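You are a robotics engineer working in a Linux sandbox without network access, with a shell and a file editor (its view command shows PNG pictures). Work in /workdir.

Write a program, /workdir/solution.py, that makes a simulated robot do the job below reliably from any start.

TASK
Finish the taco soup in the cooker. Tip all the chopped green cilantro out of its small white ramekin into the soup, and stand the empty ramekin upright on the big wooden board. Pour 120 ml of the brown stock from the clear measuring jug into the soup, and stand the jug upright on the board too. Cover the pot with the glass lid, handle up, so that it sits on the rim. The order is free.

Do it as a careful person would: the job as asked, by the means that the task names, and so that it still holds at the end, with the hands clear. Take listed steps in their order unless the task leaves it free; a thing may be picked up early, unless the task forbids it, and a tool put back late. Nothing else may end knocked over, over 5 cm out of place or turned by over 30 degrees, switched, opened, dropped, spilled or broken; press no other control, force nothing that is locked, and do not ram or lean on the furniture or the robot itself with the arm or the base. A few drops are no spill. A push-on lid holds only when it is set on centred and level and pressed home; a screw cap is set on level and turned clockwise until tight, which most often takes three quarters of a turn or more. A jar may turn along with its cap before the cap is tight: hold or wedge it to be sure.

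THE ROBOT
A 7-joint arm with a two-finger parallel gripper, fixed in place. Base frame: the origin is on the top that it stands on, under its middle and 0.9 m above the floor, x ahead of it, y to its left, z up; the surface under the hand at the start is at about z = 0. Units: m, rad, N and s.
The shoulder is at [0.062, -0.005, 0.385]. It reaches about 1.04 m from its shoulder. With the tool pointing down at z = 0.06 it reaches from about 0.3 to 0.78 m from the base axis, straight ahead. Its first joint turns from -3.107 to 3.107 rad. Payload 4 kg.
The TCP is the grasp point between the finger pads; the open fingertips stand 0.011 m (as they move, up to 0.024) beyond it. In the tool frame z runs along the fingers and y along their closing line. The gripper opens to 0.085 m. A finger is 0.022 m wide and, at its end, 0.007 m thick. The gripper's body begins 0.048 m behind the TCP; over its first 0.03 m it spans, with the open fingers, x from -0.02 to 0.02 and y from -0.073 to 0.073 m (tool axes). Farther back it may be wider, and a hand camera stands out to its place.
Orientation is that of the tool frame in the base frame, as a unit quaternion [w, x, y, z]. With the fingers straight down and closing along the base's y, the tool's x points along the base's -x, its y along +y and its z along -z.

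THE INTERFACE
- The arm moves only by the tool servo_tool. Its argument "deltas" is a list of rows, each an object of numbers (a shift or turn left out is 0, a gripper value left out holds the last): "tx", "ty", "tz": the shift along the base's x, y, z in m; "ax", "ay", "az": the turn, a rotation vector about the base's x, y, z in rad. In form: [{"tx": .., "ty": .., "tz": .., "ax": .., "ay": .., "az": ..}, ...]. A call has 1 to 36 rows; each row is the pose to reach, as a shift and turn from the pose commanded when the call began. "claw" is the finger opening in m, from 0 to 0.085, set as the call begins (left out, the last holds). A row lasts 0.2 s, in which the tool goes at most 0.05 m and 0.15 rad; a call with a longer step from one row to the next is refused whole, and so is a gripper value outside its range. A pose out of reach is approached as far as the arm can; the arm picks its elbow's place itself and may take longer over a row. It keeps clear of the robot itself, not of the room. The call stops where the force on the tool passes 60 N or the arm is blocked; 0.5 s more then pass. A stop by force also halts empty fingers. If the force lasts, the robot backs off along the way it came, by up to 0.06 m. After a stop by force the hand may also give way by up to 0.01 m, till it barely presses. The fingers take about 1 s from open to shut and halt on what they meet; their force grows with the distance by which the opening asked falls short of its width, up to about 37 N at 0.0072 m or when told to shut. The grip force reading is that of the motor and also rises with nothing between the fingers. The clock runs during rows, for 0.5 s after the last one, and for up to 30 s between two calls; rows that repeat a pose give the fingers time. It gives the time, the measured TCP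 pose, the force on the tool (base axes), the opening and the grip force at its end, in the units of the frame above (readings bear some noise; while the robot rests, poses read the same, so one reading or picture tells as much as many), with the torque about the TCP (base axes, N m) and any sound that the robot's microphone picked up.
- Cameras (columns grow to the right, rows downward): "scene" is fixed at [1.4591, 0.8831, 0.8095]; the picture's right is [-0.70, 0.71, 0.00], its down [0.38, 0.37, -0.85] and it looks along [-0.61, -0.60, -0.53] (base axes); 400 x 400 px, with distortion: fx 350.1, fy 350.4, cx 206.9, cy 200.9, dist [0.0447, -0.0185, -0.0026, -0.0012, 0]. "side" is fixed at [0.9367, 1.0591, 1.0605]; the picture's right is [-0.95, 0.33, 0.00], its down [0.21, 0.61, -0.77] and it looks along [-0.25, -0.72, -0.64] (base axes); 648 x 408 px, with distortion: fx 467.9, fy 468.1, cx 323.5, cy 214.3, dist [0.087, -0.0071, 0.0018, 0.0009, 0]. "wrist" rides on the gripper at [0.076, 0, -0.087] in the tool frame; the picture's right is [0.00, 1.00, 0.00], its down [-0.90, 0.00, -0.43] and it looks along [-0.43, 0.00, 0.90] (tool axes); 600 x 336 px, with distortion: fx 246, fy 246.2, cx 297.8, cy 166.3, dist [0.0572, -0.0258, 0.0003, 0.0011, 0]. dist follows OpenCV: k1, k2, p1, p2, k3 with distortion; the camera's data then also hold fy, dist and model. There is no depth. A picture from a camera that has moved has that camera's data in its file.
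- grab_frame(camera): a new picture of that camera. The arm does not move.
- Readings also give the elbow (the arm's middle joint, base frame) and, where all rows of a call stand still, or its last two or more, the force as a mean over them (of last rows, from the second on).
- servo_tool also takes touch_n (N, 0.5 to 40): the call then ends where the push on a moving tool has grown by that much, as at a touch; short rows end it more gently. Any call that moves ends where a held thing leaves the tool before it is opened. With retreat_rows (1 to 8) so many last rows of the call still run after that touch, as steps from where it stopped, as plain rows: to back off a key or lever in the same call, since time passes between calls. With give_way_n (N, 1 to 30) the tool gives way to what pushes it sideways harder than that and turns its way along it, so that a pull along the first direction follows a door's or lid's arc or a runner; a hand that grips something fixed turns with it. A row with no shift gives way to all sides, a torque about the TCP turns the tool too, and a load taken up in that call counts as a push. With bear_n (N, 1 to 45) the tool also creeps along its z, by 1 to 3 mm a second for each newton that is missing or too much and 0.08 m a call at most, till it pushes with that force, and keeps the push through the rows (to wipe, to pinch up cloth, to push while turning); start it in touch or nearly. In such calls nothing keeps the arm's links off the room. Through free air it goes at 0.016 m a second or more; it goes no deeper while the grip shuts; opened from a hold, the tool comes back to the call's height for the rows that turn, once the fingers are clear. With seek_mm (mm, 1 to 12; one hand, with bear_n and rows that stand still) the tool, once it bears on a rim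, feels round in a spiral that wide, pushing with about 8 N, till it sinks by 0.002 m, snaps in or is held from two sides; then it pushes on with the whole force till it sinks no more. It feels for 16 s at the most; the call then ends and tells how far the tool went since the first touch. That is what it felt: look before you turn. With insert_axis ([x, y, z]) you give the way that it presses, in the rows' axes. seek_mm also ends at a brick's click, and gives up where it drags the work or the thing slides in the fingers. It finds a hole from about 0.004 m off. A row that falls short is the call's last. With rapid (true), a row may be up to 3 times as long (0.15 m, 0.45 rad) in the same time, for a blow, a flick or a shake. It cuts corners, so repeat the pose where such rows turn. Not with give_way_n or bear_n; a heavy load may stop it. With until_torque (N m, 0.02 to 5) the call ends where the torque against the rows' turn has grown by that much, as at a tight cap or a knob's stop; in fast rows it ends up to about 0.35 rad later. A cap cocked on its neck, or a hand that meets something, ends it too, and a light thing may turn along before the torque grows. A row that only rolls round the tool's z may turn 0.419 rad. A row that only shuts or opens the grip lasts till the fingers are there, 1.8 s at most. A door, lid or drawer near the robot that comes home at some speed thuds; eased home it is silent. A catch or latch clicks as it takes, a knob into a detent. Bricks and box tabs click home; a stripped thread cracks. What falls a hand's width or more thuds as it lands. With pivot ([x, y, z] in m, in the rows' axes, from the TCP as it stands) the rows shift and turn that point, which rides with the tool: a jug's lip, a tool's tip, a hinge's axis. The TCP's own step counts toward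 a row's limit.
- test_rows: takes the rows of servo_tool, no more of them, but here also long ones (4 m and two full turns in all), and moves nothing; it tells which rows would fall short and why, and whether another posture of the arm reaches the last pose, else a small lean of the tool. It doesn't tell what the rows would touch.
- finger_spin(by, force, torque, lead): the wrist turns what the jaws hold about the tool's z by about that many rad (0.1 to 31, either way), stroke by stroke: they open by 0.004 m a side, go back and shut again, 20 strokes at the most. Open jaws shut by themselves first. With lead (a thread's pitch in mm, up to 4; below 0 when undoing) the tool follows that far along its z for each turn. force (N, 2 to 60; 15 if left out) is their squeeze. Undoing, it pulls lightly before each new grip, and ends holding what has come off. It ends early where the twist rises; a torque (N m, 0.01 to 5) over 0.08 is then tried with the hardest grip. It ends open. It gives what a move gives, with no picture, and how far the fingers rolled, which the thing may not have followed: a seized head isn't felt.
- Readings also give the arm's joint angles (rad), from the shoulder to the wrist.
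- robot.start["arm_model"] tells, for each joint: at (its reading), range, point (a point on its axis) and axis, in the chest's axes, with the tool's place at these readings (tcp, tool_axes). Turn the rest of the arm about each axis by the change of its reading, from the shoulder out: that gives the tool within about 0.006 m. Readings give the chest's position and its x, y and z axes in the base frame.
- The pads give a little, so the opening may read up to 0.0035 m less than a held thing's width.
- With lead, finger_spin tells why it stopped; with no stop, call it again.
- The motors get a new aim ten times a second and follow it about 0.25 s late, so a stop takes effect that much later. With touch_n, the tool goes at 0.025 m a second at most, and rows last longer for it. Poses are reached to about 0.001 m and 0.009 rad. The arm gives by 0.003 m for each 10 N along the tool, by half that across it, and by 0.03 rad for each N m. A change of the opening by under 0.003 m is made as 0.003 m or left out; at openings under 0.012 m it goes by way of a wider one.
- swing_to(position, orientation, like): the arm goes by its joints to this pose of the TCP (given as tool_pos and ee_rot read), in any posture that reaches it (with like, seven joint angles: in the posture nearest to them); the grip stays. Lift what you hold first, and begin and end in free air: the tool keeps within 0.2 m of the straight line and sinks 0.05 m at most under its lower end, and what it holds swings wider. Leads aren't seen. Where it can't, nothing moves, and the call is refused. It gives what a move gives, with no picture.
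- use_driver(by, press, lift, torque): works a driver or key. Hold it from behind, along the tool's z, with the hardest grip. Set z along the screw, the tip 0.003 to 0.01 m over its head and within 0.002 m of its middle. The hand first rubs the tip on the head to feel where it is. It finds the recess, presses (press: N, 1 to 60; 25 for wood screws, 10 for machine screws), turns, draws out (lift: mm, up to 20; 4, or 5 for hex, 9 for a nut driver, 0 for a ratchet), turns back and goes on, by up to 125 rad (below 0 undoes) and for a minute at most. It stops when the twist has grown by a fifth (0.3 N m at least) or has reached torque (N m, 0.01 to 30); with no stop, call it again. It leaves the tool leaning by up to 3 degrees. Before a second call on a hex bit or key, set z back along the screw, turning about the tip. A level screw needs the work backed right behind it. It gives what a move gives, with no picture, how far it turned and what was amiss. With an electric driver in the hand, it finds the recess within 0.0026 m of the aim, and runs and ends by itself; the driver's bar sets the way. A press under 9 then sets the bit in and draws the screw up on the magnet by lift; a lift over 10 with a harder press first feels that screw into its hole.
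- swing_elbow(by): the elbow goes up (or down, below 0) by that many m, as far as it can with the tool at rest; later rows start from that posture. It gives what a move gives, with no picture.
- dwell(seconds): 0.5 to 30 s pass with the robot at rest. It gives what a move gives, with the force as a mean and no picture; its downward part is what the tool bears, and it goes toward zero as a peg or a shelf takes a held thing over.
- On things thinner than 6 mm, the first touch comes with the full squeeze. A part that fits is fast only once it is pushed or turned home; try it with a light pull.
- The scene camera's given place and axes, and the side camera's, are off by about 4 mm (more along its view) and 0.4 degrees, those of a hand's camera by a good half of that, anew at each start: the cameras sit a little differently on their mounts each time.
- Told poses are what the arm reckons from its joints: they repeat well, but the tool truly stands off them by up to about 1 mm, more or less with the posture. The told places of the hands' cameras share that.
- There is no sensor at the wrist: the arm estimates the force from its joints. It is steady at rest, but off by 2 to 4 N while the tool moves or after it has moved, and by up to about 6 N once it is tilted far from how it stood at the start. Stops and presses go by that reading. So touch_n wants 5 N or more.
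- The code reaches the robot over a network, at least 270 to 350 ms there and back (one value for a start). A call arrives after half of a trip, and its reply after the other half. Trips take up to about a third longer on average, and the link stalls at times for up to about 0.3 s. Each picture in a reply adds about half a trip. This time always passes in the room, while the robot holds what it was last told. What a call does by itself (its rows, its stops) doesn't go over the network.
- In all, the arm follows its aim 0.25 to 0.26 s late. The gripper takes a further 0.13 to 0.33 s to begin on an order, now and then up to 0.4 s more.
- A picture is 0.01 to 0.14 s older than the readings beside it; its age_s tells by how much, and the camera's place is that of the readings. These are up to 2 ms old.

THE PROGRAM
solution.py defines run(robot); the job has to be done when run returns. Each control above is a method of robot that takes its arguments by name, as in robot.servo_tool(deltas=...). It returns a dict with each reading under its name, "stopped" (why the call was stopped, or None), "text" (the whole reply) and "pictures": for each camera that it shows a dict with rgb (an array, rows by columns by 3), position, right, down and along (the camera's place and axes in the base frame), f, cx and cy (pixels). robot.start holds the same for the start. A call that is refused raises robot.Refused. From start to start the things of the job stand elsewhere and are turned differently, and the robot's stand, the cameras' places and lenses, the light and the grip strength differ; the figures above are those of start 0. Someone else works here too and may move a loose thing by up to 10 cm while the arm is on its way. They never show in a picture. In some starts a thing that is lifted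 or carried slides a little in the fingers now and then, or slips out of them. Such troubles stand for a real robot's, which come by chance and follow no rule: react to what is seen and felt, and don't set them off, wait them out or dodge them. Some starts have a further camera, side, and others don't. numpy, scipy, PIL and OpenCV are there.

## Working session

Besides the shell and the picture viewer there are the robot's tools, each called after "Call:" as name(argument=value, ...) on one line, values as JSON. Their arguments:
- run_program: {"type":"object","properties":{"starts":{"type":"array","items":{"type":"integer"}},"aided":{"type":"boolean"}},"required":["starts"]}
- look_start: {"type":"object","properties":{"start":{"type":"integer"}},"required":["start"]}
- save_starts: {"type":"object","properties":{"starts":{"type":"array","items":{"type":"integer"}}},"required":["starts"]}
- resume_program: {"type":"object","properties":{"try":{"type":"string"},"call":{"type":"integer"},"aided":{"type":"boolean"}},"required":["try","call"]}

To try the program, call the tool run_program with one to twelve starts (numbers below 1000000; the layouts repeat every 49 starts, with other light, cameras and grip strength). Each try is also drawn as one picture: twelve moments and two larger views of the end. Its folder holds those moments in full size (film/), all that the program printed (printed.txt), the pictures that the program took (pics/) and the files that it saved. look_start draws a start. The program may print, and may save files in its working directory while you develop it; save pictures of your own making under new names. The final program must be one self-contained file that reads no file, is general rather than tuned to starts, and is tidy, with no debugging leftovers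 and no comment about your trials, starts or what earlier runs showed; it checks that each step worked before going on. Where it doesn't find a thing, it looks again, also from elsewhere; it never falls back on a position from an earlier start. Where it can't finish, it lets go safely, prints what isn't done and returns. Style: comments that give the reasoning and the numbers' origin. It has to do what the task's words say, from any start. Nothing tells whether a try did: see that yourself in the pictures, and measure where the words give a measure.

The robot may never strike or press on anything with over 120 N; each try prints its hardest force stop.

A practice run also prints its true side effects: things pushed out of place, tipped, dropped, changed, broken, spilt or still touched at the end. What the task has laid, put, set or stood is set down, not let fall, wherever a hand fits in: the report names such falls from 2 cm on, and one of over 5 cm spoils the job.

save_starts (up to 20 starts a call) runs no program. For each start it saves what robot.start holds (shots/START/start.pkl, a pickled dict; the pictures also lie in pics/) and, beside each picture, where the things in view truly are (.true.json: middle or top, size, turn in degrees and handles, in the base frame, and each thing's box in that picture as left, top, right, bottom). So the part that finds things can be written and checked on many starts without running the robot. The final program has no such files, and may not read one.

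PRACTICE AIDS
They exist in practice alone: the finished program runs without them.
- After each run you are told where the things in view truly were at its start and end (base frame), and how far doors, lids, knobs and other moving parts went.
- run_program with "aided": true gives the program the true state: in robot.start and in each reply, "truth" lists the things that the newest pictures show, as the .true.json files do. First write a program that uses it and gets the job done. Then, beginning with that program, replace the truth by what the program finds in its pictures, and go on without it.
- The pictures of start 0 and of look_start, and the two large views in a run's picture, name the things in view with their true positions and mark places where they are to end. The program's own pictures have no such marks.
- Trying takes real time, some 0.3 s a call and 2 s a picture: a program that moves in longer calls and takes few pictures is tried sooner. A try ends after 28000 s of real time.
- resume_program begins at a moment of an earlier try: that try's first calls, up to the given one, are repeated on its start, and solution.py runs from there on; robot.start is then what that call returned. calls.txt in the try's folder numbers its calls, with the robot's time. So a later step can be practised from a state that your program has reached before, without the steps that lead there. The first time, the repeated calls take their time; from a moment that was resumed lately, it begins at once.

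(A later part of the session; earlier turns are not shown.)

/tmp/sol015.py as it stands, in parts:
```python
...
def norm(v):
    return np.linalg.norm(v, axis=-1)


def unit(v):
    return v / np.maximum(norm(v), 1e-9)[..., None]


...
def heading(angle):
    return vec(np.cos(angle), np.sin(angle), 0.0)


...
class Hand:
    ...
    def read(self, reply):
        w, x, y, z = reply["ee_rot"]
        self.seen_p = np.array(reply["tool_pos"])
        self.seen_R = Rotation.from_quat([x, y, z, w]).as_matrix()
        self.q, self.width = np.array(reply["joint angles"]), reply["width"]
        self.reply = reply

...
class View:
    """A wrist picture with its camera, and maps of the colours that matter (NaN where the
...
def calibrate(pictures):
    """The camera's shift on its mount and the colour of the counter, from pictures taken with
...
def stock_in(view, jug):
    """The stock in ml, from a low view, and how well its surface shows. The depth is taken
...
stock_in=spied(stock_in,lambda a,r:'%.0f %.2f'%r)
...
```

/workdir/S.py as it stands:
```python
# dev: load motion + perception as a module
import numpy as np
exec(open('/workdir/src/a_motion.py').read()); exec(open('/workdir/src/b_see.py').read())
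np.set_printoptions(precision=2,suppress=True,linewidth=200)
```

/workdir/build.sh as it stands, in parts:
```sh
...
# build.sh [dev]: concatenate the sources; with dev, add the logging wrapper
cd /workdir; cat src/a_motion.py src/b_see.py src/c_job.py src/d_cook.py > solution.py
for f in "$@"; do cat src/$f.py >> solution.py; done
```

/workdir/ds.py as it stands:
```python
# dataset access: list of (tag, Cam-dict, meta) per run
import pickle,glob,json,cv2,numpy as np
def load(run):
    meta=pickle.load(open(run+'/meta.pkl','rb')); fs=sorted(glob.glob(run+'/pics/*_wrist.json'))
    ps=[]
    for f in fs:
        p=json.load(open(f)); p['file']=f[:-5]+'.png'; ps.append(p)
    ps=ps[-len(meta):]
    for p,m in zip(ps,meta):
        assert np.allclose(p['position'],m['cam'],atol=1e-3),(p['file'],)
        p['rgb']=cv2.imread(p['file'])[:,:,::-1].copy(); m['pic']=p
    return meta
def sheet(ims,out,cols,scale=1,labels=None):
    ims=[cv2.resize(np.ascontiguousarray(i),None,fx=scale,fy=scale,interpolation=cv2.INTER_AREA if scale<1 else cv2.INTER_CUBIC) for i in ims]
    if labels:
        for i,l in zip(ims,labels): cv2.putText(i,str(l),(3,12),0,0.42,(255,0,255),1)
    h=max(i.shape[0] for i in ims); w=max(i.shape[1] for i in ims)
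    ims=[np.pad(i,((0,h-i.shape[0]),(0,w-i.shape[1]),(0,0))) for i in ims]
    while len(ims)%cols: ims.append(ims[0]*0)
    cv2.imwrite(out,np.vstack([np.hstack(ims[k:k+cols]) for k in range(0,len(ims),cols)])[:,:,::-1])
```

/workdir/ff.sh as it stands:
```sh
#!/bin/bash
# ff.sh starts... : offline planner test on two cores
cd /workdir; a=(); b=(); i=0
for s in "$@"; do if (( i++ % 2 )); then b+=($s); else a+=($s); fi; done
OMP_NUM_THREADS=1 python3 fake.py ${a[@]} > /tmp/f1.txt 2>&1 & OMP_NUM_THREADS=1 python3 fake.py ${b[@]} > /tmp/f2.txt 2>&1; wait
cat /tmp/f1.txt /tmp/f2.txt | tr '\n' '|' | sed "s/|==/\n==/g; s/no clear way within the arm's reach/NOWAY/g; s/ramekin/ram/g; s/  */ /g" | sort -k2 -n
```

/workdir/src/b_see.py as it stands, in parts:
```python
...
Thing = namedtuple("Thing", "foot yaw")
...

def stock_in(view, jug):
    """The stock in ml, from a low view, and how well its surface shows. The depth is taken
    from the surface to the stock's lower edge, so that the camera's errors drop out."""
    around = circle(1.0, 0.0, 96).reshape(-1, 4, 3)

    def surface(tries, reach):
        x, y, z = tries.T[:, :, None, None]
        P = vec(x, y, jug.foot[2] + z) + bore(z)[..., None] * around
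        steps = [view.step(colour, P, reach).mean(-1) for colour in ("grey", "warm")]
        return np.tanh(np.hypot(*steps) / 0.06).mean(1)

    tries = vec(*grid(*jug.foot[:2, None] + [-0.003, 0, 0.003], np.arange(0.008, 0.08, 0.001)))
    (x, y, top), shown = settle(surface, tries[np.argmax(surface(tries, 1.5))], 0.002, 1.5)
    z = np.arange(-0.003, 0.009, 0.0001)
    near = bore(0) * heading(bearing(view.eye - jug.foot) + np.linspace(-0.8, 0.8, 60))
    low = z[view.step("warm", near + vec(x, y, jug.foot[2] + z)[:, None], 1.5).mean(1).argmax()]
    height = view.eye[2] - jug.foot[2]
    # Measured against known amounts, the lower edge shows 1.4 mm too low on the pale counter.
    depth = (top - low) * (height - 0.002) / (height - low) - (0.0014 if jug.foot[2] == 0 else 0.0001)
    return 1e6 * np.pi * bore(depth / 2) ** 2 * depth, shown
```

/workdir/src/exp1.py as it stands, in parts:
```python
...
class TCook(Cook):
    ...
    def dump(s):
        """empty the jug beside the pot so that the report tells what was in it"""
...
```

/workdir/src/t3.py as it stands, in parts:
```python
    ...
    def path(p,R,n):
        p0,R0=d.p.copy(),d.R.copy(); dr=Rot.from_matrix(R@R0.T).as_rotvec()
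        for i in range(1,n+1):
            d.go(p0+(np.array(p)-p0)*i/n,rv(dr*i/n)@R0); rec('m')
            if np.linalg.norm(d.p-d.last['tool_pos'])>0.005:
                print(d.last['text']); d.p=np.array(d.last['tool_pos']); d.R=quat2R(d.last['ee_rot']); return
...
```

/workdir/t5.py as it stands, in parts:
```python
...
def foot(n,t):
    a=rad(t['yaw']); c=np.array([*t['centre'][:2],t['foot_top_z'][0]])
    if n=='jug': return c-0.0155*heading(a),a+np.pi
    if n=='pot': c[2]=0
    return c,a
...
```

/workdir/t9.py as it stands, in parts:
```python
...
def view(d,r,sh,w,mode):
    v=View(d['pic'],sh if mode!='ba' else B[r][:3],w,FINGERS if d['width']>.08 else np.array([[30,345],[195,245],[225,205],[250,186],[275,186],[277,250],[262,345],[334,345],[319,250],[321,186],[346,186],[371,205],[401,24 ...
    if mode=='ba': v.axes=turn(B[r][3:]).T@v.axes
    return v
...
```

Call:
resume_program(try="015_start113", call=42, aided=true)

```text
start 113: the program ran to its end; ended at 130 s after 11 calls; force stops 0; side effects: cilantro cup tipped; cilantro cup is still touched; pot is still touched; picture: runs/017_start113/film.png
truly, at the start (base frame, m): cilantro ramekin middle [0.603, 0.174, 0.023], turned -87.0 degrees; cooker pot middle [0.65, 0.5, 0.14], turned 0.0 degrees; wooden board middle [0.173, 0.393, 0.016], turned 3.0 degrees; measuring jug middle [0.464, -0.062, 0.073], turned 114.0 degrees; glass lid middle [0.974, 0.011, 0.04], turned 4.0 degrees; cooker pot rim top [0.65, 0.5, 0.193], turned 0.0 degrees
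truly, at the end (base frame, m): cilantro ramekin middle [0.646, 0.534, 0.351], turned -179.0 degrees; cooker pot middle [0.647, 0.505, 0.14], turned 2.0 degrees; wooden board middle [0.173, 0.393, 0.016], turned 3.0 degrees; measuring jug middle [0.464, -0.062, 0.073], turned 114.0 degrees; glass lid middle [0.974, 0.011, 0.04], turned 4.0 degrees; cooker pot rim top [0.647, 0.505, 0.193], turned 2.0 degrees; multi-cooker middle [0.652, 0.499, 0.097], turned 0.0 degrees; multi-cooker plug middle [0.735, 0.825, 0.09], turned 0.0 degrees; pepper mill middle [0.62, 0.845, 0.09], turned 0.0 degrees; multi-cooker cord middle [0.782, 0.728, 0.008]; salt shaker middle [0.53, 0.83, 0.044], turned 0.0 degrees; dial middle [0.84, 0.83, 0.048], turned to 0.0 degrees (shut 0.0, open 355.0); fluted teaspoon middle [0.389, 0.346, 0.038], turned 69.0 degrees
truly, parts that move: cooker dial turns from 0 (shut) to 180 (open) degrees: 180 at the start, 180 to 180 on the way, 180 at the end; cilantro stem turns from -100 (shut) to 100 (open) degrees: -2 at the start, -2 to -0.3 on the way, -0.3 at the end; dial turns from 0 (shut) to 355 (open) degrees: 0 at the start, 0 to 0 on the way, 0 at the end
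115.1 None [0.6355, 0.557, 0.3908] 0.0081
118.9 None [0.6361, 0.5583, 0.391] 0.0081
122.1 None [0.6341, 0.5583, 0.4045] 0.0076
125.0 stopped in row 8: the arm was blocked; the commanded pose is now the measured one [0.6356, 0.568, 0.3088] 0.0076
129.6 None [0.6291, 0.5776, 0.333] 0.0073
```

```bash
cd /workdir && python3 - <<'E'
import glob,cv2,numpy as np,ds
ims=[]
for r,x in(('016_start118',290),('017_start113',100)):
    for f in sorted(glob.glob(f'runs/{r}/pics/*wrist.png'))[-6:]:
        im=cv2.imread(f)[130:336,x:x+210,::-1].astype(float); ims.append(np.clip(im*4,0,255).astype(np.uint8))
ds.sheet(ims,'v/a.png',6,1.1)
E
```

```text
(no output)
```

View /workdir/v/a.png

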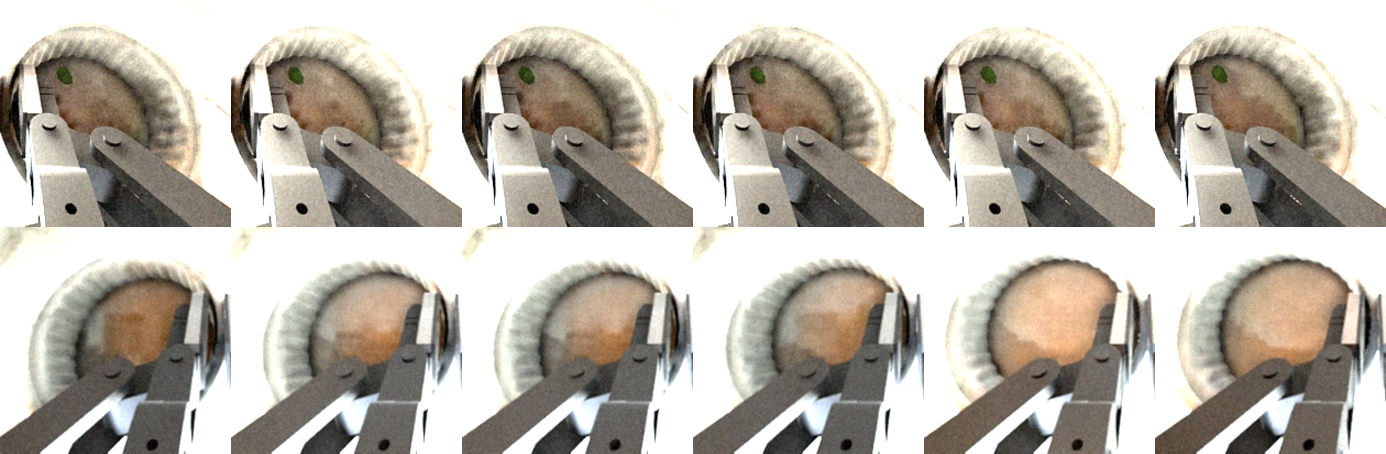

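```bash
cd /workdir; for s in 98 99 100 103 113 118 122 123 124 127 130 141; do awk -v s=$s '/^grip jug/{g=$4"/"$8} /^POUR/{p=$2; n=0; f=1; next} f&&/ w0/{n++; if(n==3){line=$0; f=0; w=1; a=""}} w&&/stock_in/{a=a" "$2"("$3")"} w&&/MEASURE/{gsub(/ +/," ",line); sub(/ z .*/,"",line); sub(/ t ?[0-9.]+ /,"",line); print s,g,p,line,"->",a; w=0}' runs/015_start$s/log.txt; done
```

```text
98 22/90 77.1 w0.0056 [ 2. -0. -9.] tilt 75 hand 76.9 ->  130(0.82) 134(0.88) 147(0.95)
98 30/70 77.1 w0.0060 [ 2. 5. -7.] tilt 75 hand 76.9 ->  126(0.83) 130(0.88) 612(0.71)
98 30/70 77.1 w0.0060 [1. 1. 1.] tilt 75 hand 76.8 ->  122(0.83) 127(0.91) 514(0.71)
99 22/70 79.1 w0.0056 [ 1. -1. 2.] tilt 77 hand 79.0 ->  94(0.79) 92(0.72) 96(0.69)
100 22/130 78.9 w0.0043 [ 1. 0. -0.] tilt 77 hand 78.7 ->  105(0.88) 105(0.88) 558(0.68)
103 13/-90 75.2 w0.0056 [-1. -1. -0.] tilt 74 hand 75.1 ->  156(0.85) 155(0.78) 169(0.93)
103 22/-50 75.2 w0.0056 [ 0. -0. 1.] tilt 74 hand 75.3 ->  147(0.84) 146(0.79) 145(0.79)
113 30/-130 74.2 w0.0049 [ 2. -5. -3.] tilt 72 hand 73.9 ->  183(0.82) 192(0.86) 197(0.77)
113 30/-130 74.2 w0.0041 [ 1. -4. -9.] tilt 71 hand 74.2 ->  177(0.83) 184(0.86) 191(0.76)
113 30/-110 74.2 w0.0057 [ 0. -4. -3.] tilt 72 hand 74.2 ->  156(0.82) 169(0.85) 171(0.79)
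118 30/-70 75.4 w0.0065 [1. 1. 0.] tilt 74 hand 75.5 ->  149(0.90) 601(0.59)
118 30/-70 75.4 w0.0059 [ 2. -1. 0.] tilt 74 hand 75.5 ->  153(0.89) 137(0.72)
122 30/-130 76.4 w0.0054 [0. 1. 1.] tilt 75 hand 76.5 ->  152(0.90) 144(0.84) 373(0.69)
122 30/-130 76.4 w0.0054 [0. 1. 2.] tilt 75 hand 76.5 ->  143(0.88) 135(0.81) 607(0.70)
122 30/-130 76.4 w0.0061 [0. 1. 1.] tilt 75 hand 76.4 ->  137(0.88) 127(0.79) 448(0.64)
123 13/50 75.6 w0.0043 [ 1. -1. -1.] tilt 74 hand 75.8 ->  148(0.68) 155(0.65) 142(0.87)
123 13/-130 75.6 w0.0050 [1. 0. 1.] tilt 74 hand 75.7 ->  128(0.68) 137(0.89) 142(0.68)
124 22/110 73.3 w0.0060 [ 0. -0. 1.] tilt 72 hand 73.2 ->  178(0.81) 184(0.82) 191(0.90)
124 30/-50 73.3 w0.0060 [ 1. 3. -1.] tilt 71 hand 73.0 ->  177(0.88) 183(0.85) 175(0.81)
127 5/130 76.8 w0.0049 [0. 0. 1.] tilt 76 hand 76.5 ->  103(1.00) 121(0.84) 119(0.76)
130 30/50 77.8 w0.0060 [-0. -0. -0.] tilt 76 hand 77.6 ->  109(0.79) 120(0.90) 115(0.79)
141 13/70 72.8 w0.0052 [ 1. -0. -4.] tilt 71 hand 72.7 ->  195(0.80) 207(0.81) 200(0.92)
141 13/70 72.8 w0.0044 [ 1. -2. -1.] tilt 71 hand 72.7 ->  209(0.80) 203(0.92) 206(0.94)
141 13/70 72.8 w0.0052 [1. 0. 0.] tilt 71 hand 72.6 ->  203(0.76) 203(0.79) 187(1.00)
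```

```bash
cd /workdir && cat > D15.py <<'E'
import ds,pickle,os,glob,re
from S import *
def mount_of(run,M):
    f=run+'/mount.pkl'
    if not os.path.exists(f): pickle.dump(calibrate([m['pic'] for m in M[:5]]),open(f,'wb'))
    return pickle.load(open(f,'rb'))
def level_sets(run):
    M=ds.load(run); mount=mount_of(run,M); out=[]; prev=None
    for m in M:
        if m['tag']=='level':
            if prev!='level': out.append([])
            m['mount']=mount; m['jug']=Thing(*m['things']['jug']); e=np.array(m['pic']['position'])-m['jug'].foot-[0,0,.05]
            m['geo']=(round(np.degrees(np.arcsin(e[2]/norm(e)))),round(norm(e),2)); out[-1].append(m)
        prev=m['tag']
    return out
RUNS=sorted(glob.glob('runs/015_start*'))
if __name__=='__main__':
    R={}; ims=[]; lab=[]
    for run in RUNS:
        for S in level_sets(run):
            v=[stock_in(View(m['pic'],*m['mount']),m['jug']) for m in S]; a=np.array([x[0] for x in v]); ok=a<340
            for m,x in zip(S,a):
                if ok.sum()>1 or x>340: R.setdefault((m['jug'].foot[2]>0,*m['geo']),[]).append(int(round(x-a[ok].mean())))
                if abs(x-np.median(a[ok]))>12 and len(ims)<12: ims.append(m['pic']['rgb'][70:290,190:410]); lab.append('%s %d/%d'%(run[14:],x,np.median(a[ok])))
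    for k in sorted(R): print(k,R[k])
    ds.sheet(ims,'v/a.png',4,1.5,lab)
E
python3 D15.py
```

```text
(np.False_, 28, np.float64(0.25)) [-1, 1, -1, -8, 6, -3, 1, 2, 1, 0, 0, 0, 2, -1, -8, 6, -1]
(np.False_, 28, np.float64(0.3)) [2, -1, -1, -7, -6, 13, -2, 2, 0, 2, -2, -12, 12, 2, -1, 0, -2, 1, 0, 4, 0, -4, 2, -2]
(np.False_, 35, np.float64(0.27)) [0, 3]
(np.True_, 28, np.float64(0.25)) [1, 7, 1, 7, 4, 6, 6, 6, 6, 7, 5, 2]
(np.True_, 28, np.float64(0.3)) [0, -4, 1, -8, -7, -10, 8, 4, 4, 5, 0, -6, -8, 1, -6, 0, -1, 4, -11, 4, -6, -6, 6, 3, -3, 5, 5, -11, -7, -2, -3, 0, -2]
(np.True_, 35, np.float64(0.27)) [0, -5, 9, 0, -1, -4, -4, -5, -3, 1, -1, 0, -3, 9, 2, 484, 3]
(np.True_, 35, np.float64(0.34)) [453, 452, -8, 225, 467, 316, 389]
```

View /workdir/v/a.png

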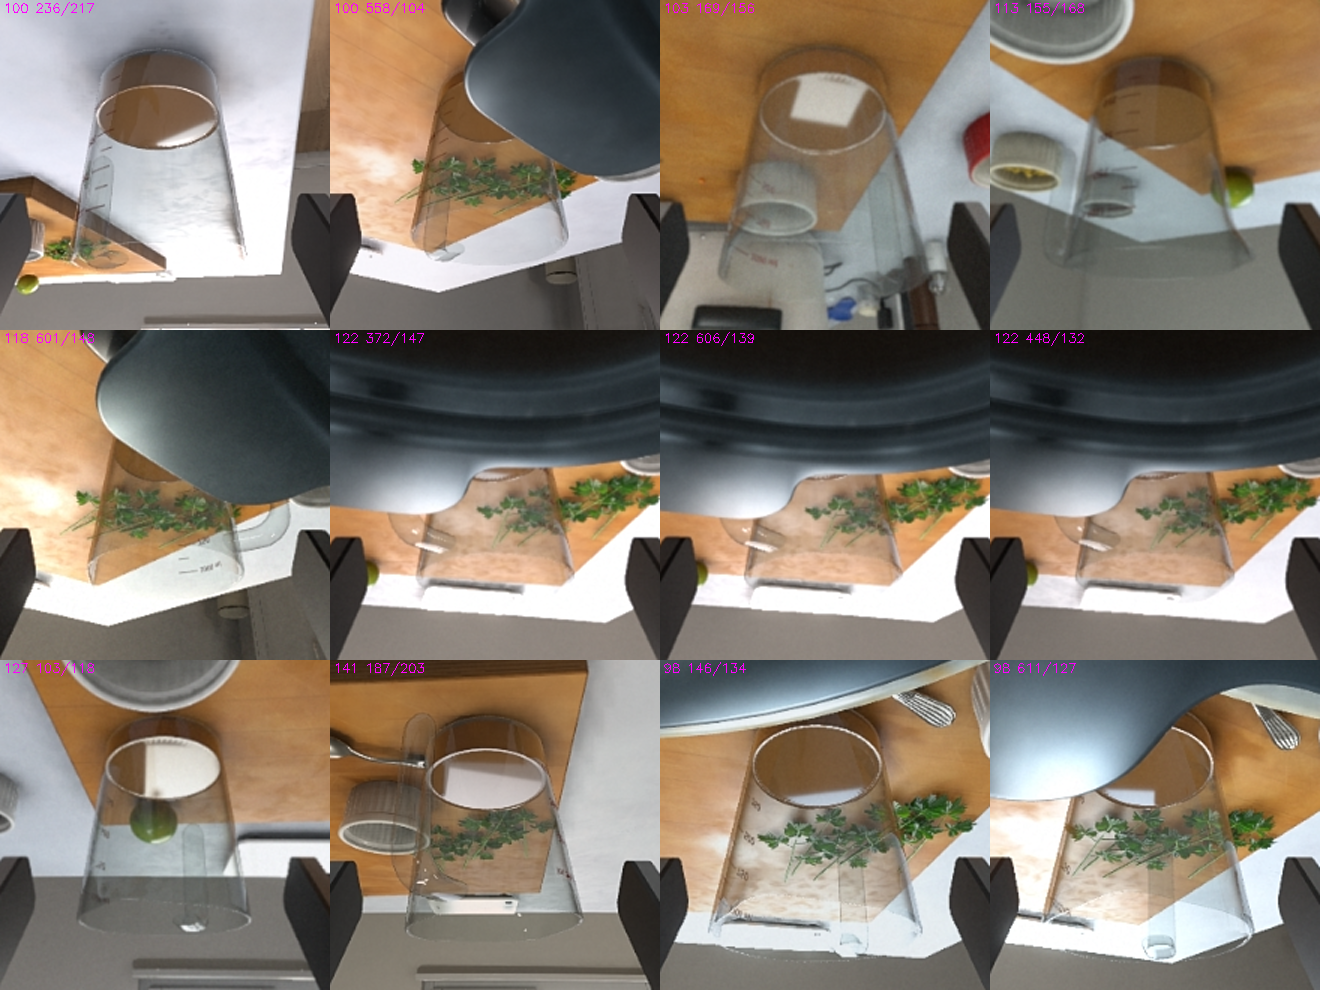

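```bash
cd /workdir && cat > t39.py <<'E'
from D15 import *
import sys
src=open('src/b_see.py').read(); i=src.index('def stock_in'); f=src[i:].replace('def stock_in','def parts').replace('    height = view.eye','    return x,y,top,low,shown\n    height = view.eye').replace('0.008, 0.08,','0.008, 0.055,'); exec(f)
out={}
for run in RUNS:
    o=run[14:]+':'
    for S in level_sets(run):
        o+=' |'
        for m in S:
            if m['geo'][1]>0.33: continue
            v=View(m['pic'],*m['mount']); x,y,top,low,sh=parts(v,m['jug']); t=m['truth']['jug']; T=np.array(t['centre'][:2])-0.0155*heading(rad(t['yaw']))[:2]
            u=unit((v.eye-m['jug'].foot)[:2]); al=(np.array([x,y])-T)@u
            o+=' %s%.1f/%.1f(%.0f)'%({.25:'a',.3:'b',.27:'c',.22:'d'}[m['geo'][1]],top*1000,low*1000,al*1000)
    print(o)
E
python3 t39.py
```

```text
100: | b28.9/-3.0(-8) b28.5/-2.8(-3) b33.0/2.5(3) | b33.3/2.8(3) b33.6/3.0(3) b31.5/-2.5(-5) | b19.9/5.5(3) c18.0/3.5(2)
103: | b39.6/3.8(-0) b39.7/3.3(3) a38.0/1.7(1) | b28.7/7.9(4) c25.0/3.9(0) c24.7/1.4(-2) | b27.8/8.3(5) c23.6/3.7(1) c26.6/7.1(1)
113: | b40.8/3.0(1) a40.7/2.8(-0) a39.4/1.3(-1) | b33.0/8.9(5) a31.2/5.7(3) a31.5/5.2(2) | b31.6/8.2(5) a29.9/5.2(3) a31.0/5.6(2) | b29.2/8.5(6) a27.9/5.2(4) a28.3/5.3(2)
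118: | b39.6/3.8(1) b38.2/2.7(-3) | b27.1/7.1(1) | b29.2/8.9(2)
122: | b32.9/-0.4(-6) b37.6/1.7(-3) | b37.2/3.0(-1) a33.4/-0.3(-3) a37.9/3.1(0) | b29.0/8.9(3) c27.8/8.6(2) | b28.0/8.9(3) c26.6/8.5(2) | b27.1/8.9(4) c23.9/6.6(1)
123: | a36.7/1.3(1) a38.2/2.8(-2) a37.1/1.1(1) | b26.3/6.4(3) a26.8/6.0(3) b27.3/8.3(3) | b21.4/3.8(-1) b26.0/7.6(3) a23.8/4.5(1)
124: | a42.4/2.9(-2) b44.0/5.2(0) c42.6/3.3(-1) | b30.2/6.4(1) b25.5/0.1(-6) a30.0/4.4(-0) | b31.0/7.4(2) b29.1/4.4(-1) c30.3/6.9(1)
127: | b37.3/3.9(1) a38.0/4.9(3) a36.6/3.1(-1) | b16.0/1.6(-6) a21.3/4.7(-1) b20.5/4.2(1)
130: | a33.9/1.7(-0) a34.5/2.1(1) b33.7/1.8(-0) | b23.4/8.7(5) a19.9/3.4(2) c19.7/3.8(2)
141: | b39.5/-1.8(-3) | b39.8/-0.0(-0) a40.3/0.8(-1) b41.6/2.4(2) | b29.4/3.0(0) b31.8/4.0(2) c31.3/4.5(2) | b31.9/3.9(-3) b30.2/2.7(-3) c34.1/6.7(4) | b32.4/5.2(-1) b33.3/6.3(1) b24.9/-1.1(-6)
98: | b37.5/4.1(0) b35.3/2.1(-1) b30.5/-3.0(-6) | b34.5/1.1(0) a31.0/-1.5(-3) a36.3/2.9(-0) | b24.1/6.5(3) c23.9/5.6(2) c19.0/-1.6(-3) | b23.2/6.1(3) c23.0/5.3(2) c16.5/-2.9(-5) | b22.5/5.9(3) c22.7/5.3(2)
99: | b31.4/1.1(-0) a32.8/2.5(1) c33.0/2.1(1) | b20.7/8.0(4) b17.3/4.6(5) a17.2/3.9(4)
```

```bash
cd /workdir && ls && wc -l src/*.py && cat build.sh ed.py fs.sh && cat src/a_motion.py
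```

```text
D15.py
L.py
S.py
an1.py
ba.pkl
ba.py
build.sh
cam.py
ds.py
dump.py
ed.py
fake.py
ff.sh
fs.sh
kin.py
mksetup.py
mont.py
pics
runs
sheet.py
shots
solution.py
src
start0
t1.py
t10.py
t11.py
t12.py
t13.py
t14.py
t15.py
t16.py
t17.py
t18.py
t19.py
t2.py
t20.py
t21.py
t22.py
t23.py
t24.py
t25.py
t26.py
t27.py
t28.py
t29.py
t3.py
t30.py
t31.py
t32.py
t33.py
t34.py
t35.py
t36.py
t37.py
t38.py
t39.py
t4.py
t5.py
t6.py
t7.py
t8.py
t9.py
tab.py
v
viz.py
   431 src/a_motion.py
   418 src/a_motion_old.py
   343 src/b_see.py
   332 src/b_see_ctx4.py
   219 src/c_job.py
   206 src/c_job_014.py
   345 src/c_job_old.py
   447 src/d_cook.py
   220 src/d_cook_014.py
    71 src/dev.py
    54 src/dev0.py
    95 src/exp1.py
     5 src/run1.py
     1 src/setup1.py
    19 src/t1.py
    27 src/t2.py
    28 src/t3.py
    69 src/t4.py
    71 src/truth_stub.py
  3401 total
#!/bin/bash
# build.sh [dev]: concatenate the sources; with dev, add the logging wrapper
cd /workdir; cat src/a_motion.py src/b_see.py src/c_job.py src/d_cook.py > solution.py
for f in "$@"; do cat src/$f.py >> solution.py; done
def sub(f,a,b):
    f='/workdir/src/'+f+'.py'; s=open(f).read(); assert s.count(a)==1,(f,a,s.count(a)); open(f,'w').write(s.replace(a,b))
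#!/bin/bash
./ff.sh "$@" | sed -E 's/grip (ram|jug|lid) lean ([0-9]+) around (-?[0-9]+) lip (-?[0-9]+)/\1 \2\/\3/g; s/down [a-z]+ \[[^]]*\] r ([0-9.]+) ease/r\1 e/g; s/POUR [0-9.]+\|//; s/ calls.*//; s/ robot [0-9]+//' | cut -c1-420
from collections import namedtuple
from itertools import islice

import cv2
import numpy as np
from scipy import ndimage
from scipy.spatial.transform import Rotation

UP = np.array([0.0, 0.0, 1.0])
rad = np.radians


class Trouble(Exception):
    """A step did not work out; the text says what was seen or felt."""


class NoWay(Trouble):
    """No plan is within the arm's means; nothing has moved."""


# ------------------------------------------------------------------ geometry
# All of these work on one value or on whole arrays of them.

def norm(v):
    return np.linalg.norm(v, axis=-1)


def unit(v):
    return v / np.maximum(norm(v), 1e-9)[..., None]


def vec(*parts):
    return np.stack(np.broadcast_arrays(*parts), -1).astype(float)


def heading(angle):
    return vec(np.cos(angle), np.sin(angle), 0.0)


def bearing(v):
    return np.arctan2(v[..., 1], v[..., 0])


def wrap(angle, period=2 * np.pi):
    return (angle + period / 2) % period - period / 2


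def turn(v):
    """Rotation matrices of rotation vectors."""
    v = np.array(v, float)
    return Rotation.from_rotvec(v.reshape(-1, 3)).as_matrix().reshape(v.shape + (3,))


def turn_of(R):
    """Rotation vectors of rotation matrices."""
    m = R - flip(R)
    axis = vec(m[..., 2, 1], m[..., 0, 2], m[..., 1, 0])
    angle = np.arctan2(norm(axis), np.trace(R, axis1=-2, axis2=-1) - 1)
    return unit(axis) * angle[..., None]


def spin(angle):
    return turn(vec(0.0, 0.0, angle))


def flip(R):
    return np.swapaxes(R, -1, -2)


def apply(R, v):
    return (R @ np.asarray(v, float)[..., None])[..., 0]


def tool_axes(along, closing):
    return np.stack([np.cross(closing, along), closing, along], -1)


def grid(*axes):
    """Every combination of the given values, one flat array for each axis."""
    return [a.ravel() for a in np.meshgrid(*axes, indexing="ij")]


# ------------------------------------------------------- the arm and the room

SHOULDER = np.array([0.062, -0.005, 0.385])
TCP_TO_WRIST = 0.31      # from the arm model
REACH = 0.735            # of the wrist from the shoulder, with the arm stretched
# The arm's weight in N (its maker's link masses), lumped at the joints and the TCP, and the
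# most that the shoulder holds by that reckoning: stretched out, it cannot lift the lid.
WEIGHTS = 9.81 * np.array([0, 0, 1.05, 1.25, 0.6, 1.0, 1.4, 0.4])
SHOULDER_TORQUE = 35.8
CLEAR_Z = 0.25           # 5 cm over the cooker, more than a thing can slide in the fingers

# The hand as balls (x, y, z, radius in the tool frame), with the jaws about 3 cm
# open: finger tips, knuckles, body, wrist, camera, sensor bar and cable box.
HAND = np.array([
    [0, 0.018, 0.008, 0.014], [0, -0.018, 0.008, 0.014],
    [0, 0.026, -0.03, 0.022], [0, -0.026, -0.03, 0.022],
    [0, 0.040, -0.062, 0.025], [0, -0.040, -0.062, 0.025],
    [0, 0, -0.10, 0.045], [0, 0, -0.15, 0.045], [0, 0, -0.20, 0.045],
    [0, 0, -0.25, 0.045], [0, 0, -0.31, 0.055], [0.078, 0, -0.099, 0.03],
    [0.055, 0.025, -0.153, 0.027], [0.055, -0.025, -0.153, 0.027],
    [-0.04, 0, -0.103, 0.027]])


class Block:
    """An upright block with rounded vertical edges; a cylinder is one too."""

    def __init__(self, xy, yaw, half, corner, z_range):
        self.xy, self.yaw, self.corner = np.array(xy[:2]), yaw, corner
        self.half, self.z_range = np.array(half), z_range

    def flat_gap(self, P):
        dx, dy = P[..., 0] - self.xy[0], P[..., 1] - self.xy[1]
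        c, s = np.cos(self.yaw), np.sin(self.yaw)
        a = abs(c * dx + s * dy) - self.half[0] + self.corner
        b = abs(c * dy - s * dx) - self.half[1] + self.corner
        return corner_gap(a, b) - self.corner

    def gap(self, P):
        low, high = self.z_range
        return corner_gap(self.flat_gap(P), np.maximum(low - P[..., 2], P[..., 2] - high))


def corner_gap(a, b):
    return np.hypot(np.maximum(a, 0), np.maximum(b, 0)) + np.minimum(np.maximum(a, b), 0)


def post(xy, radius, top):
    return Block(xy, 0.0, (radius, radius), radius, (-1.0, top))


# The robot's own fixed parts, measured in the fixed cameras' pictures.
PLATE = Block((0.012, 0.037), 0.0, (0.112, 0.178), 0.0, (0.06, 0.105))
POLE = post((-0.055, 0.172), 0.035, 0.95)
COLUMN = post(SHOULDER, 0.06, 0.44)
COUNTER = Block((0, 0), 0.0, (9, 9), 0.0, (-1.0, 0.0))


class Arm:
    """Kinematics for many postures at once, to foresee what the servo will do."""

    def __init__(self, start):
        model, chest = start["arm_model"], np.array(start["chest position"])
        self.at = np.array(model["at"])
        self.low, self.high = np.array(model["range"]).T
        points = np.vstack([model["point"], model["tcp"]]) + chest
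        self.root, self.links = points[0], np.diff(points, axis=0)
        self.axes = unit(np.array(model["axis"]))
        self.tool = np.array(model["tool_axes"]).T
        self.cross = np.cross(np.eye(3), self.axes[:, None, :])

    def forward(self, Q):
        """The seven joints' points and the TCP, the joints' axes, the tool's axes."""
        a = (Q - self.at)[:, :, None, None]
        turns = np.eye(3) + np.sin(a) * self.cross + (1 - np.cos(a)) * (self.cross @ self.cross)
        points, axes, R = np.empty((len(Q), 8, 3)), np.empty((len(Q), 7, 3)), np.eye(3)
        points[:, 0] = self.root
        for j in range(7):
            R = R @ turns[:, j]
            axes[:, j] = R @ self.axes[j]
            points[:, j + 1] = points[:, j] + R @ self.links[j]
        return points, axes, R @ self.tool

    def step(self, Q, p, R, damping):
        """The smallest joint change toward a pose, which is how the servo moves too."""
        points, axes, now = self.forward(Q)
        J = np.concatenate([np.cross(axes, points[:, 7:] - points[:, :7]), axes], 2)
        miss = np.concatenate([p - points[:, 7], turn_of(R @ flip(now))], 1)
        dq = apply(J, np.linalg.solve(flip(J) @ J + damping * np.eye(6), miss[..., None])[..., 0])
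        return Q + dq / np.maximum(1, abs(dq).max(1, keepdims=True) / 0.5)

    def postures(self, p, R):
        """Six postures a pose (elbow left, up, right; wrist either way): pose index, angles."""
        index, side = grid(np.arange(len(p)), [-0.7, 0.0, 0.7])
        p, R = p[index], R[index]
        azimuth = bearing(p - TCP_TO_WRIST * R[:, :, 2] - SHOULDER)
        Q = vec(azimuth + 0.8 * side, 0.6, side, 1.5, 0.0, 1.0, 0.0)
        for damping in [1e-2] * 6 + [1e-4] * 10:
            Q = self.step(Q, p, R, damping)
        other = Q * [1, 1, 1, 1, 1, -1, 1] + [0, 0, 0, 0, np.pi, 0, np.pi]
        return np.tile(index, 2), wrap(np.vstack([Q, other]))

    def track(self, Q, P, R, blocks, load, weight):
        """Follow paths P, R (path, step, ...) from postures Q with a load (balls in the tool
        frame, for each path) of some weight. Gives the last postures and each path's ease:
        1 with room to spare everywhere, 0 or less where it cannot be gone."""
        Q, ease = Q.copy(), np.ones(len(Q))
        for k in range(P.shape[1]):
            i = np.flatnonzero(ease > 0)
            if not len(i):
                break
            q = self.step(self.step(Q[i], P[i, k], R[i, k], 1e-4), P[i, k], R[i, k], 1e-5)
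            points, axes, now = self.forward(q)
            miss = norm(points[:, 7] - P[i, k]) + 0.2 * norm(turn_of(R[i, k] @ flip(now)))
            spare = np.minimum(q - self.low, self.high - q).min(1)
            gap = self.gap(points, now, blocks, load[i])
            levers = apply(points - points[:, 1:2], np.cross(axes[:, 1], UP))
            torque = abs(levers @ WEIGHTS + (levers[:, 7] + 0.03) * weight[i])
            # A joint that has to race is near a singular posture, where forecasts fail.
            race = abs(q - Q[i]).max(1)
            ease[i] = np.min([ease[i], (spare - 0.08) / 0.35, gap / 0.035, (0.6 - race) / 0.35,
                              (SHOULDER_TORQUE - torque) / 1.5, 2 - miss / 0.002], 0)
            Q[i] = q
        return Q, ease

    @staticmethod
    def gap(points, R, blocks, load):
        """The least distance of the arm, the hand and its load from the blocks and itself."""
        centres, radii = hand_balls(points[:, 7], R, load)
        shoulder, elbow, wrist = points[:, 1:2], points[:, 3:4], points[:, 5:6]
        share = np.array([0.4, 0.7, 1.0])[:, None]
        upper, fore = shoulder + share * (elbow - shoulder), wrist + share * (elbow - wrist)
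        links = np.concatenate([upper, fore], 1)
        gaps = [b.gap(links).min(1) - 0.055 for b in blocks + [POLE, COUNTER]]
        gaps += [(norm(centres - upper[:, j:j + 1]) - radii).min(1) - 0.06 for j in range(3)]
        return np.min(gaps + [hand_gap(centres, radii, blocks)], 0)


def hand_balls(p, R, load):
    balls = np.concatenate([np.broadcast_to(HAND, (len(R),) + HAND.shape), load], 1)
    return p[:, None] + balls[..., :3] @ flip(R), balls[..., 3]


def hand_gap(centres, radii, blocks):
    gaps = [(b.gap(centres) - radii).min(1) for b in blocks + [PLATE, POLE, COLUMN]]
    # The finger tips work close over the counter by design; the rest must not.
    return np.min(gaps + [(centres[:, 2:len(HAND), 2] - HAND[2:, 3]).min(1)], 0)


# ------------------------------------------------------------ paths and plans
# A "state" is x, y, z, yaw, tilt of a carried thing: its reference point (the lip that
# pours, or the lid's middle), the heading of its x axis and how far it tips that way.

def lerp(a, b, count):
    share = np.linspace(0, 1, count + 1)[1:, None]
    return a[..., None, :] + share * (b - a)[..., None, :]


def polar(states):
    d = states[..., :2] - SHOULDER[:2]
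    return np.concatenate([vec(norm(d), bearing(d)), states[..., 2:]], -1)


def between(a, b, fine=1.0):
    """States from a to b, some 4 cm or 8 degrees apart, on an arc around the shoulder."""
    span = np.maximum(norm((b - a)[..., :3]) / 0.04, abs(b - a)[..., 3:].max(-1) / 0.14)
    s = lerp(polar(a), polar(b), int(np.ceil(max(np.max(span) * fine, 1))))
    xy = SHOULDER[:2] + s[..., :1] * heading(s[..., 1])[..., :2]
    return np.concatenate([xy, s[..., 2:]], -1)


def attitude(states):
    return spin(states[..., 3]) @ turn(vec(0.0, states[..., 4], 0.0))


def tool_pose(states, grip_p, grip_R):
    """The TCP's pose for a thing's state, with the grip given in the thing's frame."""
    R = attitude(states)
    return states[..., :3] + apply(R, grip_p), R @ grip_R


def within_reach(states, grip_p, grip_R):
    """The states, drawn in toward the shoulder where the wrist would be over 0.70 m from
    it (the stretched arm makes 0.735 m)."""
    p, R = tool_pose(states, grip_p, grip_R)
    wrist = p - TCP_TO_WRIST * R[..., 2] - SHOULDER
    excess = norm(wrist[..., :2]) - np.sqrt(np.maximum(0.70 ** 2 - wrist[..., 2] ** 2, 0))
    states = states.copy()
    states[..., :2] -= np.maximum(excess, 0)[..., None] * unit(wrist[..., :2])
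    return states


def at_height(states, z):
    states = np.array(states, float)
    states[..., 2] = z
    return states


def raised(states, by):
    return at_height(states, states[..., 2] + by)


class Plans:
    """Rival plans, one row each in a set of named arrays. Every plan has a grip (grip_p,
    grip_R), a load and its weight, a state, a posture Q, its ease so far and a cost."""

    def __init__(self, arm, **columns):
        self.arm, self.columns = arm, columns

    def __getattr__(self, name):
        return self.columns[name]

    def __len__(self):
        return len(self.cost)

    def take(self, index):
        return Plans(self.arm, **{k: v[index] for k, v in self.columns.items()})

    def branch(self, count):
        """Each plan count times over, and the number of each copy."""
        index, option = grid(np.arange(len(self)), np.arange(count))
        return self.take(index), option

    def note(self, **columns):
        return Plans(self.arm, **{**self.columns, **columns})

    def go(self, goal, blocks, loaded=True):
        """Move on to the goal states and keep the plans that get there."""
        if not len(self):
            raise NoWay("no room for the hand within the arm's reach")
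        path = between(self.state, goal)
        P, R = tool_pose(path, self.grip_p[:, None], self.grip_R[:, None])
        load = self.load if loaded else self.load[:, :0]
        Q, ease = self.arm.track(self.Q, P, R, blocks, load, self.weight)
        plans = self.note(Q=Q, state=goal, ease=np.minimum(self.ease, ease),
                          cost=self.cost + 0.02 * norm(Q - self.Q))
        if not (ease > 0).any():
            raise NoWay("no clear way within the arm's reach")
        return plans.take(ease > 0)

    def fitting(self, column, blocks):
        """The plans that leave the hand room and the wrist in reach at these states: a quick
        sieve before the ways there are followed."""
        p, R = tool_pose(self.columns[column], self.grip_p, self.grip_R)
        spare = REACH - norm(p - TCP_TO_WRIST * R[..., 2] - SHOULDER)
        ease = np.minimum(hand_gap(*hand_balls(p, R, self.load), blocks), spare) / 0.035
        return self.note(ease=np.minimum(self.ease, ease)).take(ease > 0)

    def go_to(self, column, blocks, **options):
        return self.go(self.columns[column], blocks, **options)

    def best(self, count, each=None):
        """The count best plans; if a column is named, only one for each value in it."""
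        order = np.argsort(self.cost + 3 * (1 - self.ease) ** 2)
        if each:
            order = order[np.sort(np.unique(self.columns[each][order], True)[1])]
        return self.take(order[:count])


# ------------------------------------------------------------------ the robot

class Hand:
    """The robot's calls, with absolute poses and a check that each move arrived."""

    def __init__(self, robot):
        self.robot, self.arm = robot, Arm(robot.start)
        self.read(robot.start)
        self.p, self.R = self.seen_p, self.seen_R
        self.trail = []      # the poses passed, for finding the way back with a load

    def read(self, reply):
        w, x, y, z = reply["ee_rot"]
        self.seen_p = np.array(reply["tool_pos"])
        self.seen_R = Rotation.from_quat([x, y, z, w]).as_matrix()
        self.q, self.width = np.array(reply["joint angles"]), reply["width"]
        self.reply = reply

    def rows(self, P, R):
        deltas = np.concatenate([P - self.p, turn_of(R @ self.R.T)], 1)
        return [dict(zip(("tx", "ty", "tz", "ax", "ay", "az"), map(float, d))) for d in deltas]

    def follow(self, P, R, speed=0.04, spin_speed=0.12, **options):
        """Go through the poses at up to speed (m) and spin_speed (rad) a row, easing in and
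        out of each call so that nothing sloshes. True unless a touch_n ended it early."""
        P, R = np.vstack([[self.p], P]), np.vstack([[self.R], R])
        turns = turn_of(R[1:] @ flip(R[:-1]))
        legs = np.maximum(norm(np.diff(P, axis=0)) / speed, norm(turns) / spin_speed)
        clock = np.r_[0, np.cumsum(legs + 1e-6)]
        # Rows are turns from the call's first pose, so a call stays well under half a turn.
        calls = int(max(np.ceil(clock[-1] / 30), np.ceil(norm(turns).sum() / 2.6), 1))
        length = clock[-1] / calls
        count = int(np.ceil(length)) + (3 if length > 1 else 0)
        pace = np.minimum(np.minimum(np.arange(1, count + 1), np.arange(count, 0, -1)), 4)
        while pace.max() / pace.sum() * length > 1.001:
            pace = np.insert(pace, len(pace) // 2, 4)
        for call in range(calls):
            t = (call + np.cumsum(pace) / pace.sum()) * length
            i = np.clip(np.searchsorted(clock, t) - 1, 0, len(legs) - 1)
            share = ((t - clock[i]) / (clock[i + 1] - clock[i]))[:, None]
            p, r = P[i] + share * (P[i + 1] - P[i]), turn(share * turns[i]) @ R[i]
            self.read(self.robot.servo_tool(deltas=self.rows(p, r), **options))
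            there = self.arrived(p[-1], r[-1])
            last = np.argmin(norm(p - self.p) + 0.1 * norm(turn_of(r @ self.R.T)))
            self.trail += list(zip(p, r))[:last]
            if not there:
                if "touch_n" in options and self.reply["stopped"]:
                    return False
                raise Trouble(f"the arm fell short ({self.reply['stopped'] or 'out of reach'})")
        return True

    def arrived(self, p, R):
        """A call that falls short leaves the robot aiming at where it got to."""
        there = (not self.reply["stopped"] and norm(self.seen_p - p) < 0.012
                 and norm(turn_of(R @ self.seen_R.T)) < 0.06)
        self.p, self.R = (p, R) if there else (self.seen_p, self.seen_R)
        return there

    def move(self, p, R=None, **options):
        return self.follow([p], [self.R if R is None else R], **options)

    def back_off(self, shift):
        """A short, slow move out of whatever went wrong, taken as it comes."""
        P = self.p + lerp(np.zeros(3), shift, 6)
        self.read(self.robot.servo_tool(deltas=self.rows(P, np.tile(self.R, (6, 1, 1)))))
        self.p, self.R = self.seen_p, self.seen_R

    def swing(self, p, R, q, blocks):
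        """Go by the joints, if the way is clear of the room, which the robot does not check."""
        points, _, axes = self.arm.forward(lerp(self.q, q, 16))
        if self.arm.gap(points, axes, blocks, np.zeros((16, 0, 4))).min() < 0:
            return False
        x, y, z, w = Rotation.from_matrix(R).as_quat()
        try:
            self.read(self.robot.swing_to(position=p.tolist(), orientation=[w, x, y, z],
                                          like=q.tolist()))
        except self.robot.Refused:
            return False
        if not self.arrived(p, R):
            raise Trouble(f"a swing fell short ({self.reply['stopped']})")
        return True

    def jaws(self, opening):
        """Set the jaws; six rows cover their delay and their travel."""
        self.read(self.robot.servo_tool(deltas=[{"tz": 0.0}] * 6, claw=opening))

    def look(self, camera="wrist"):
        return self.robot.grab_frame(camera=camera)["pictures"][camera]

    def wait(self, seconds):
        self.read(self.robot.dwell(seconds=seconds))
```

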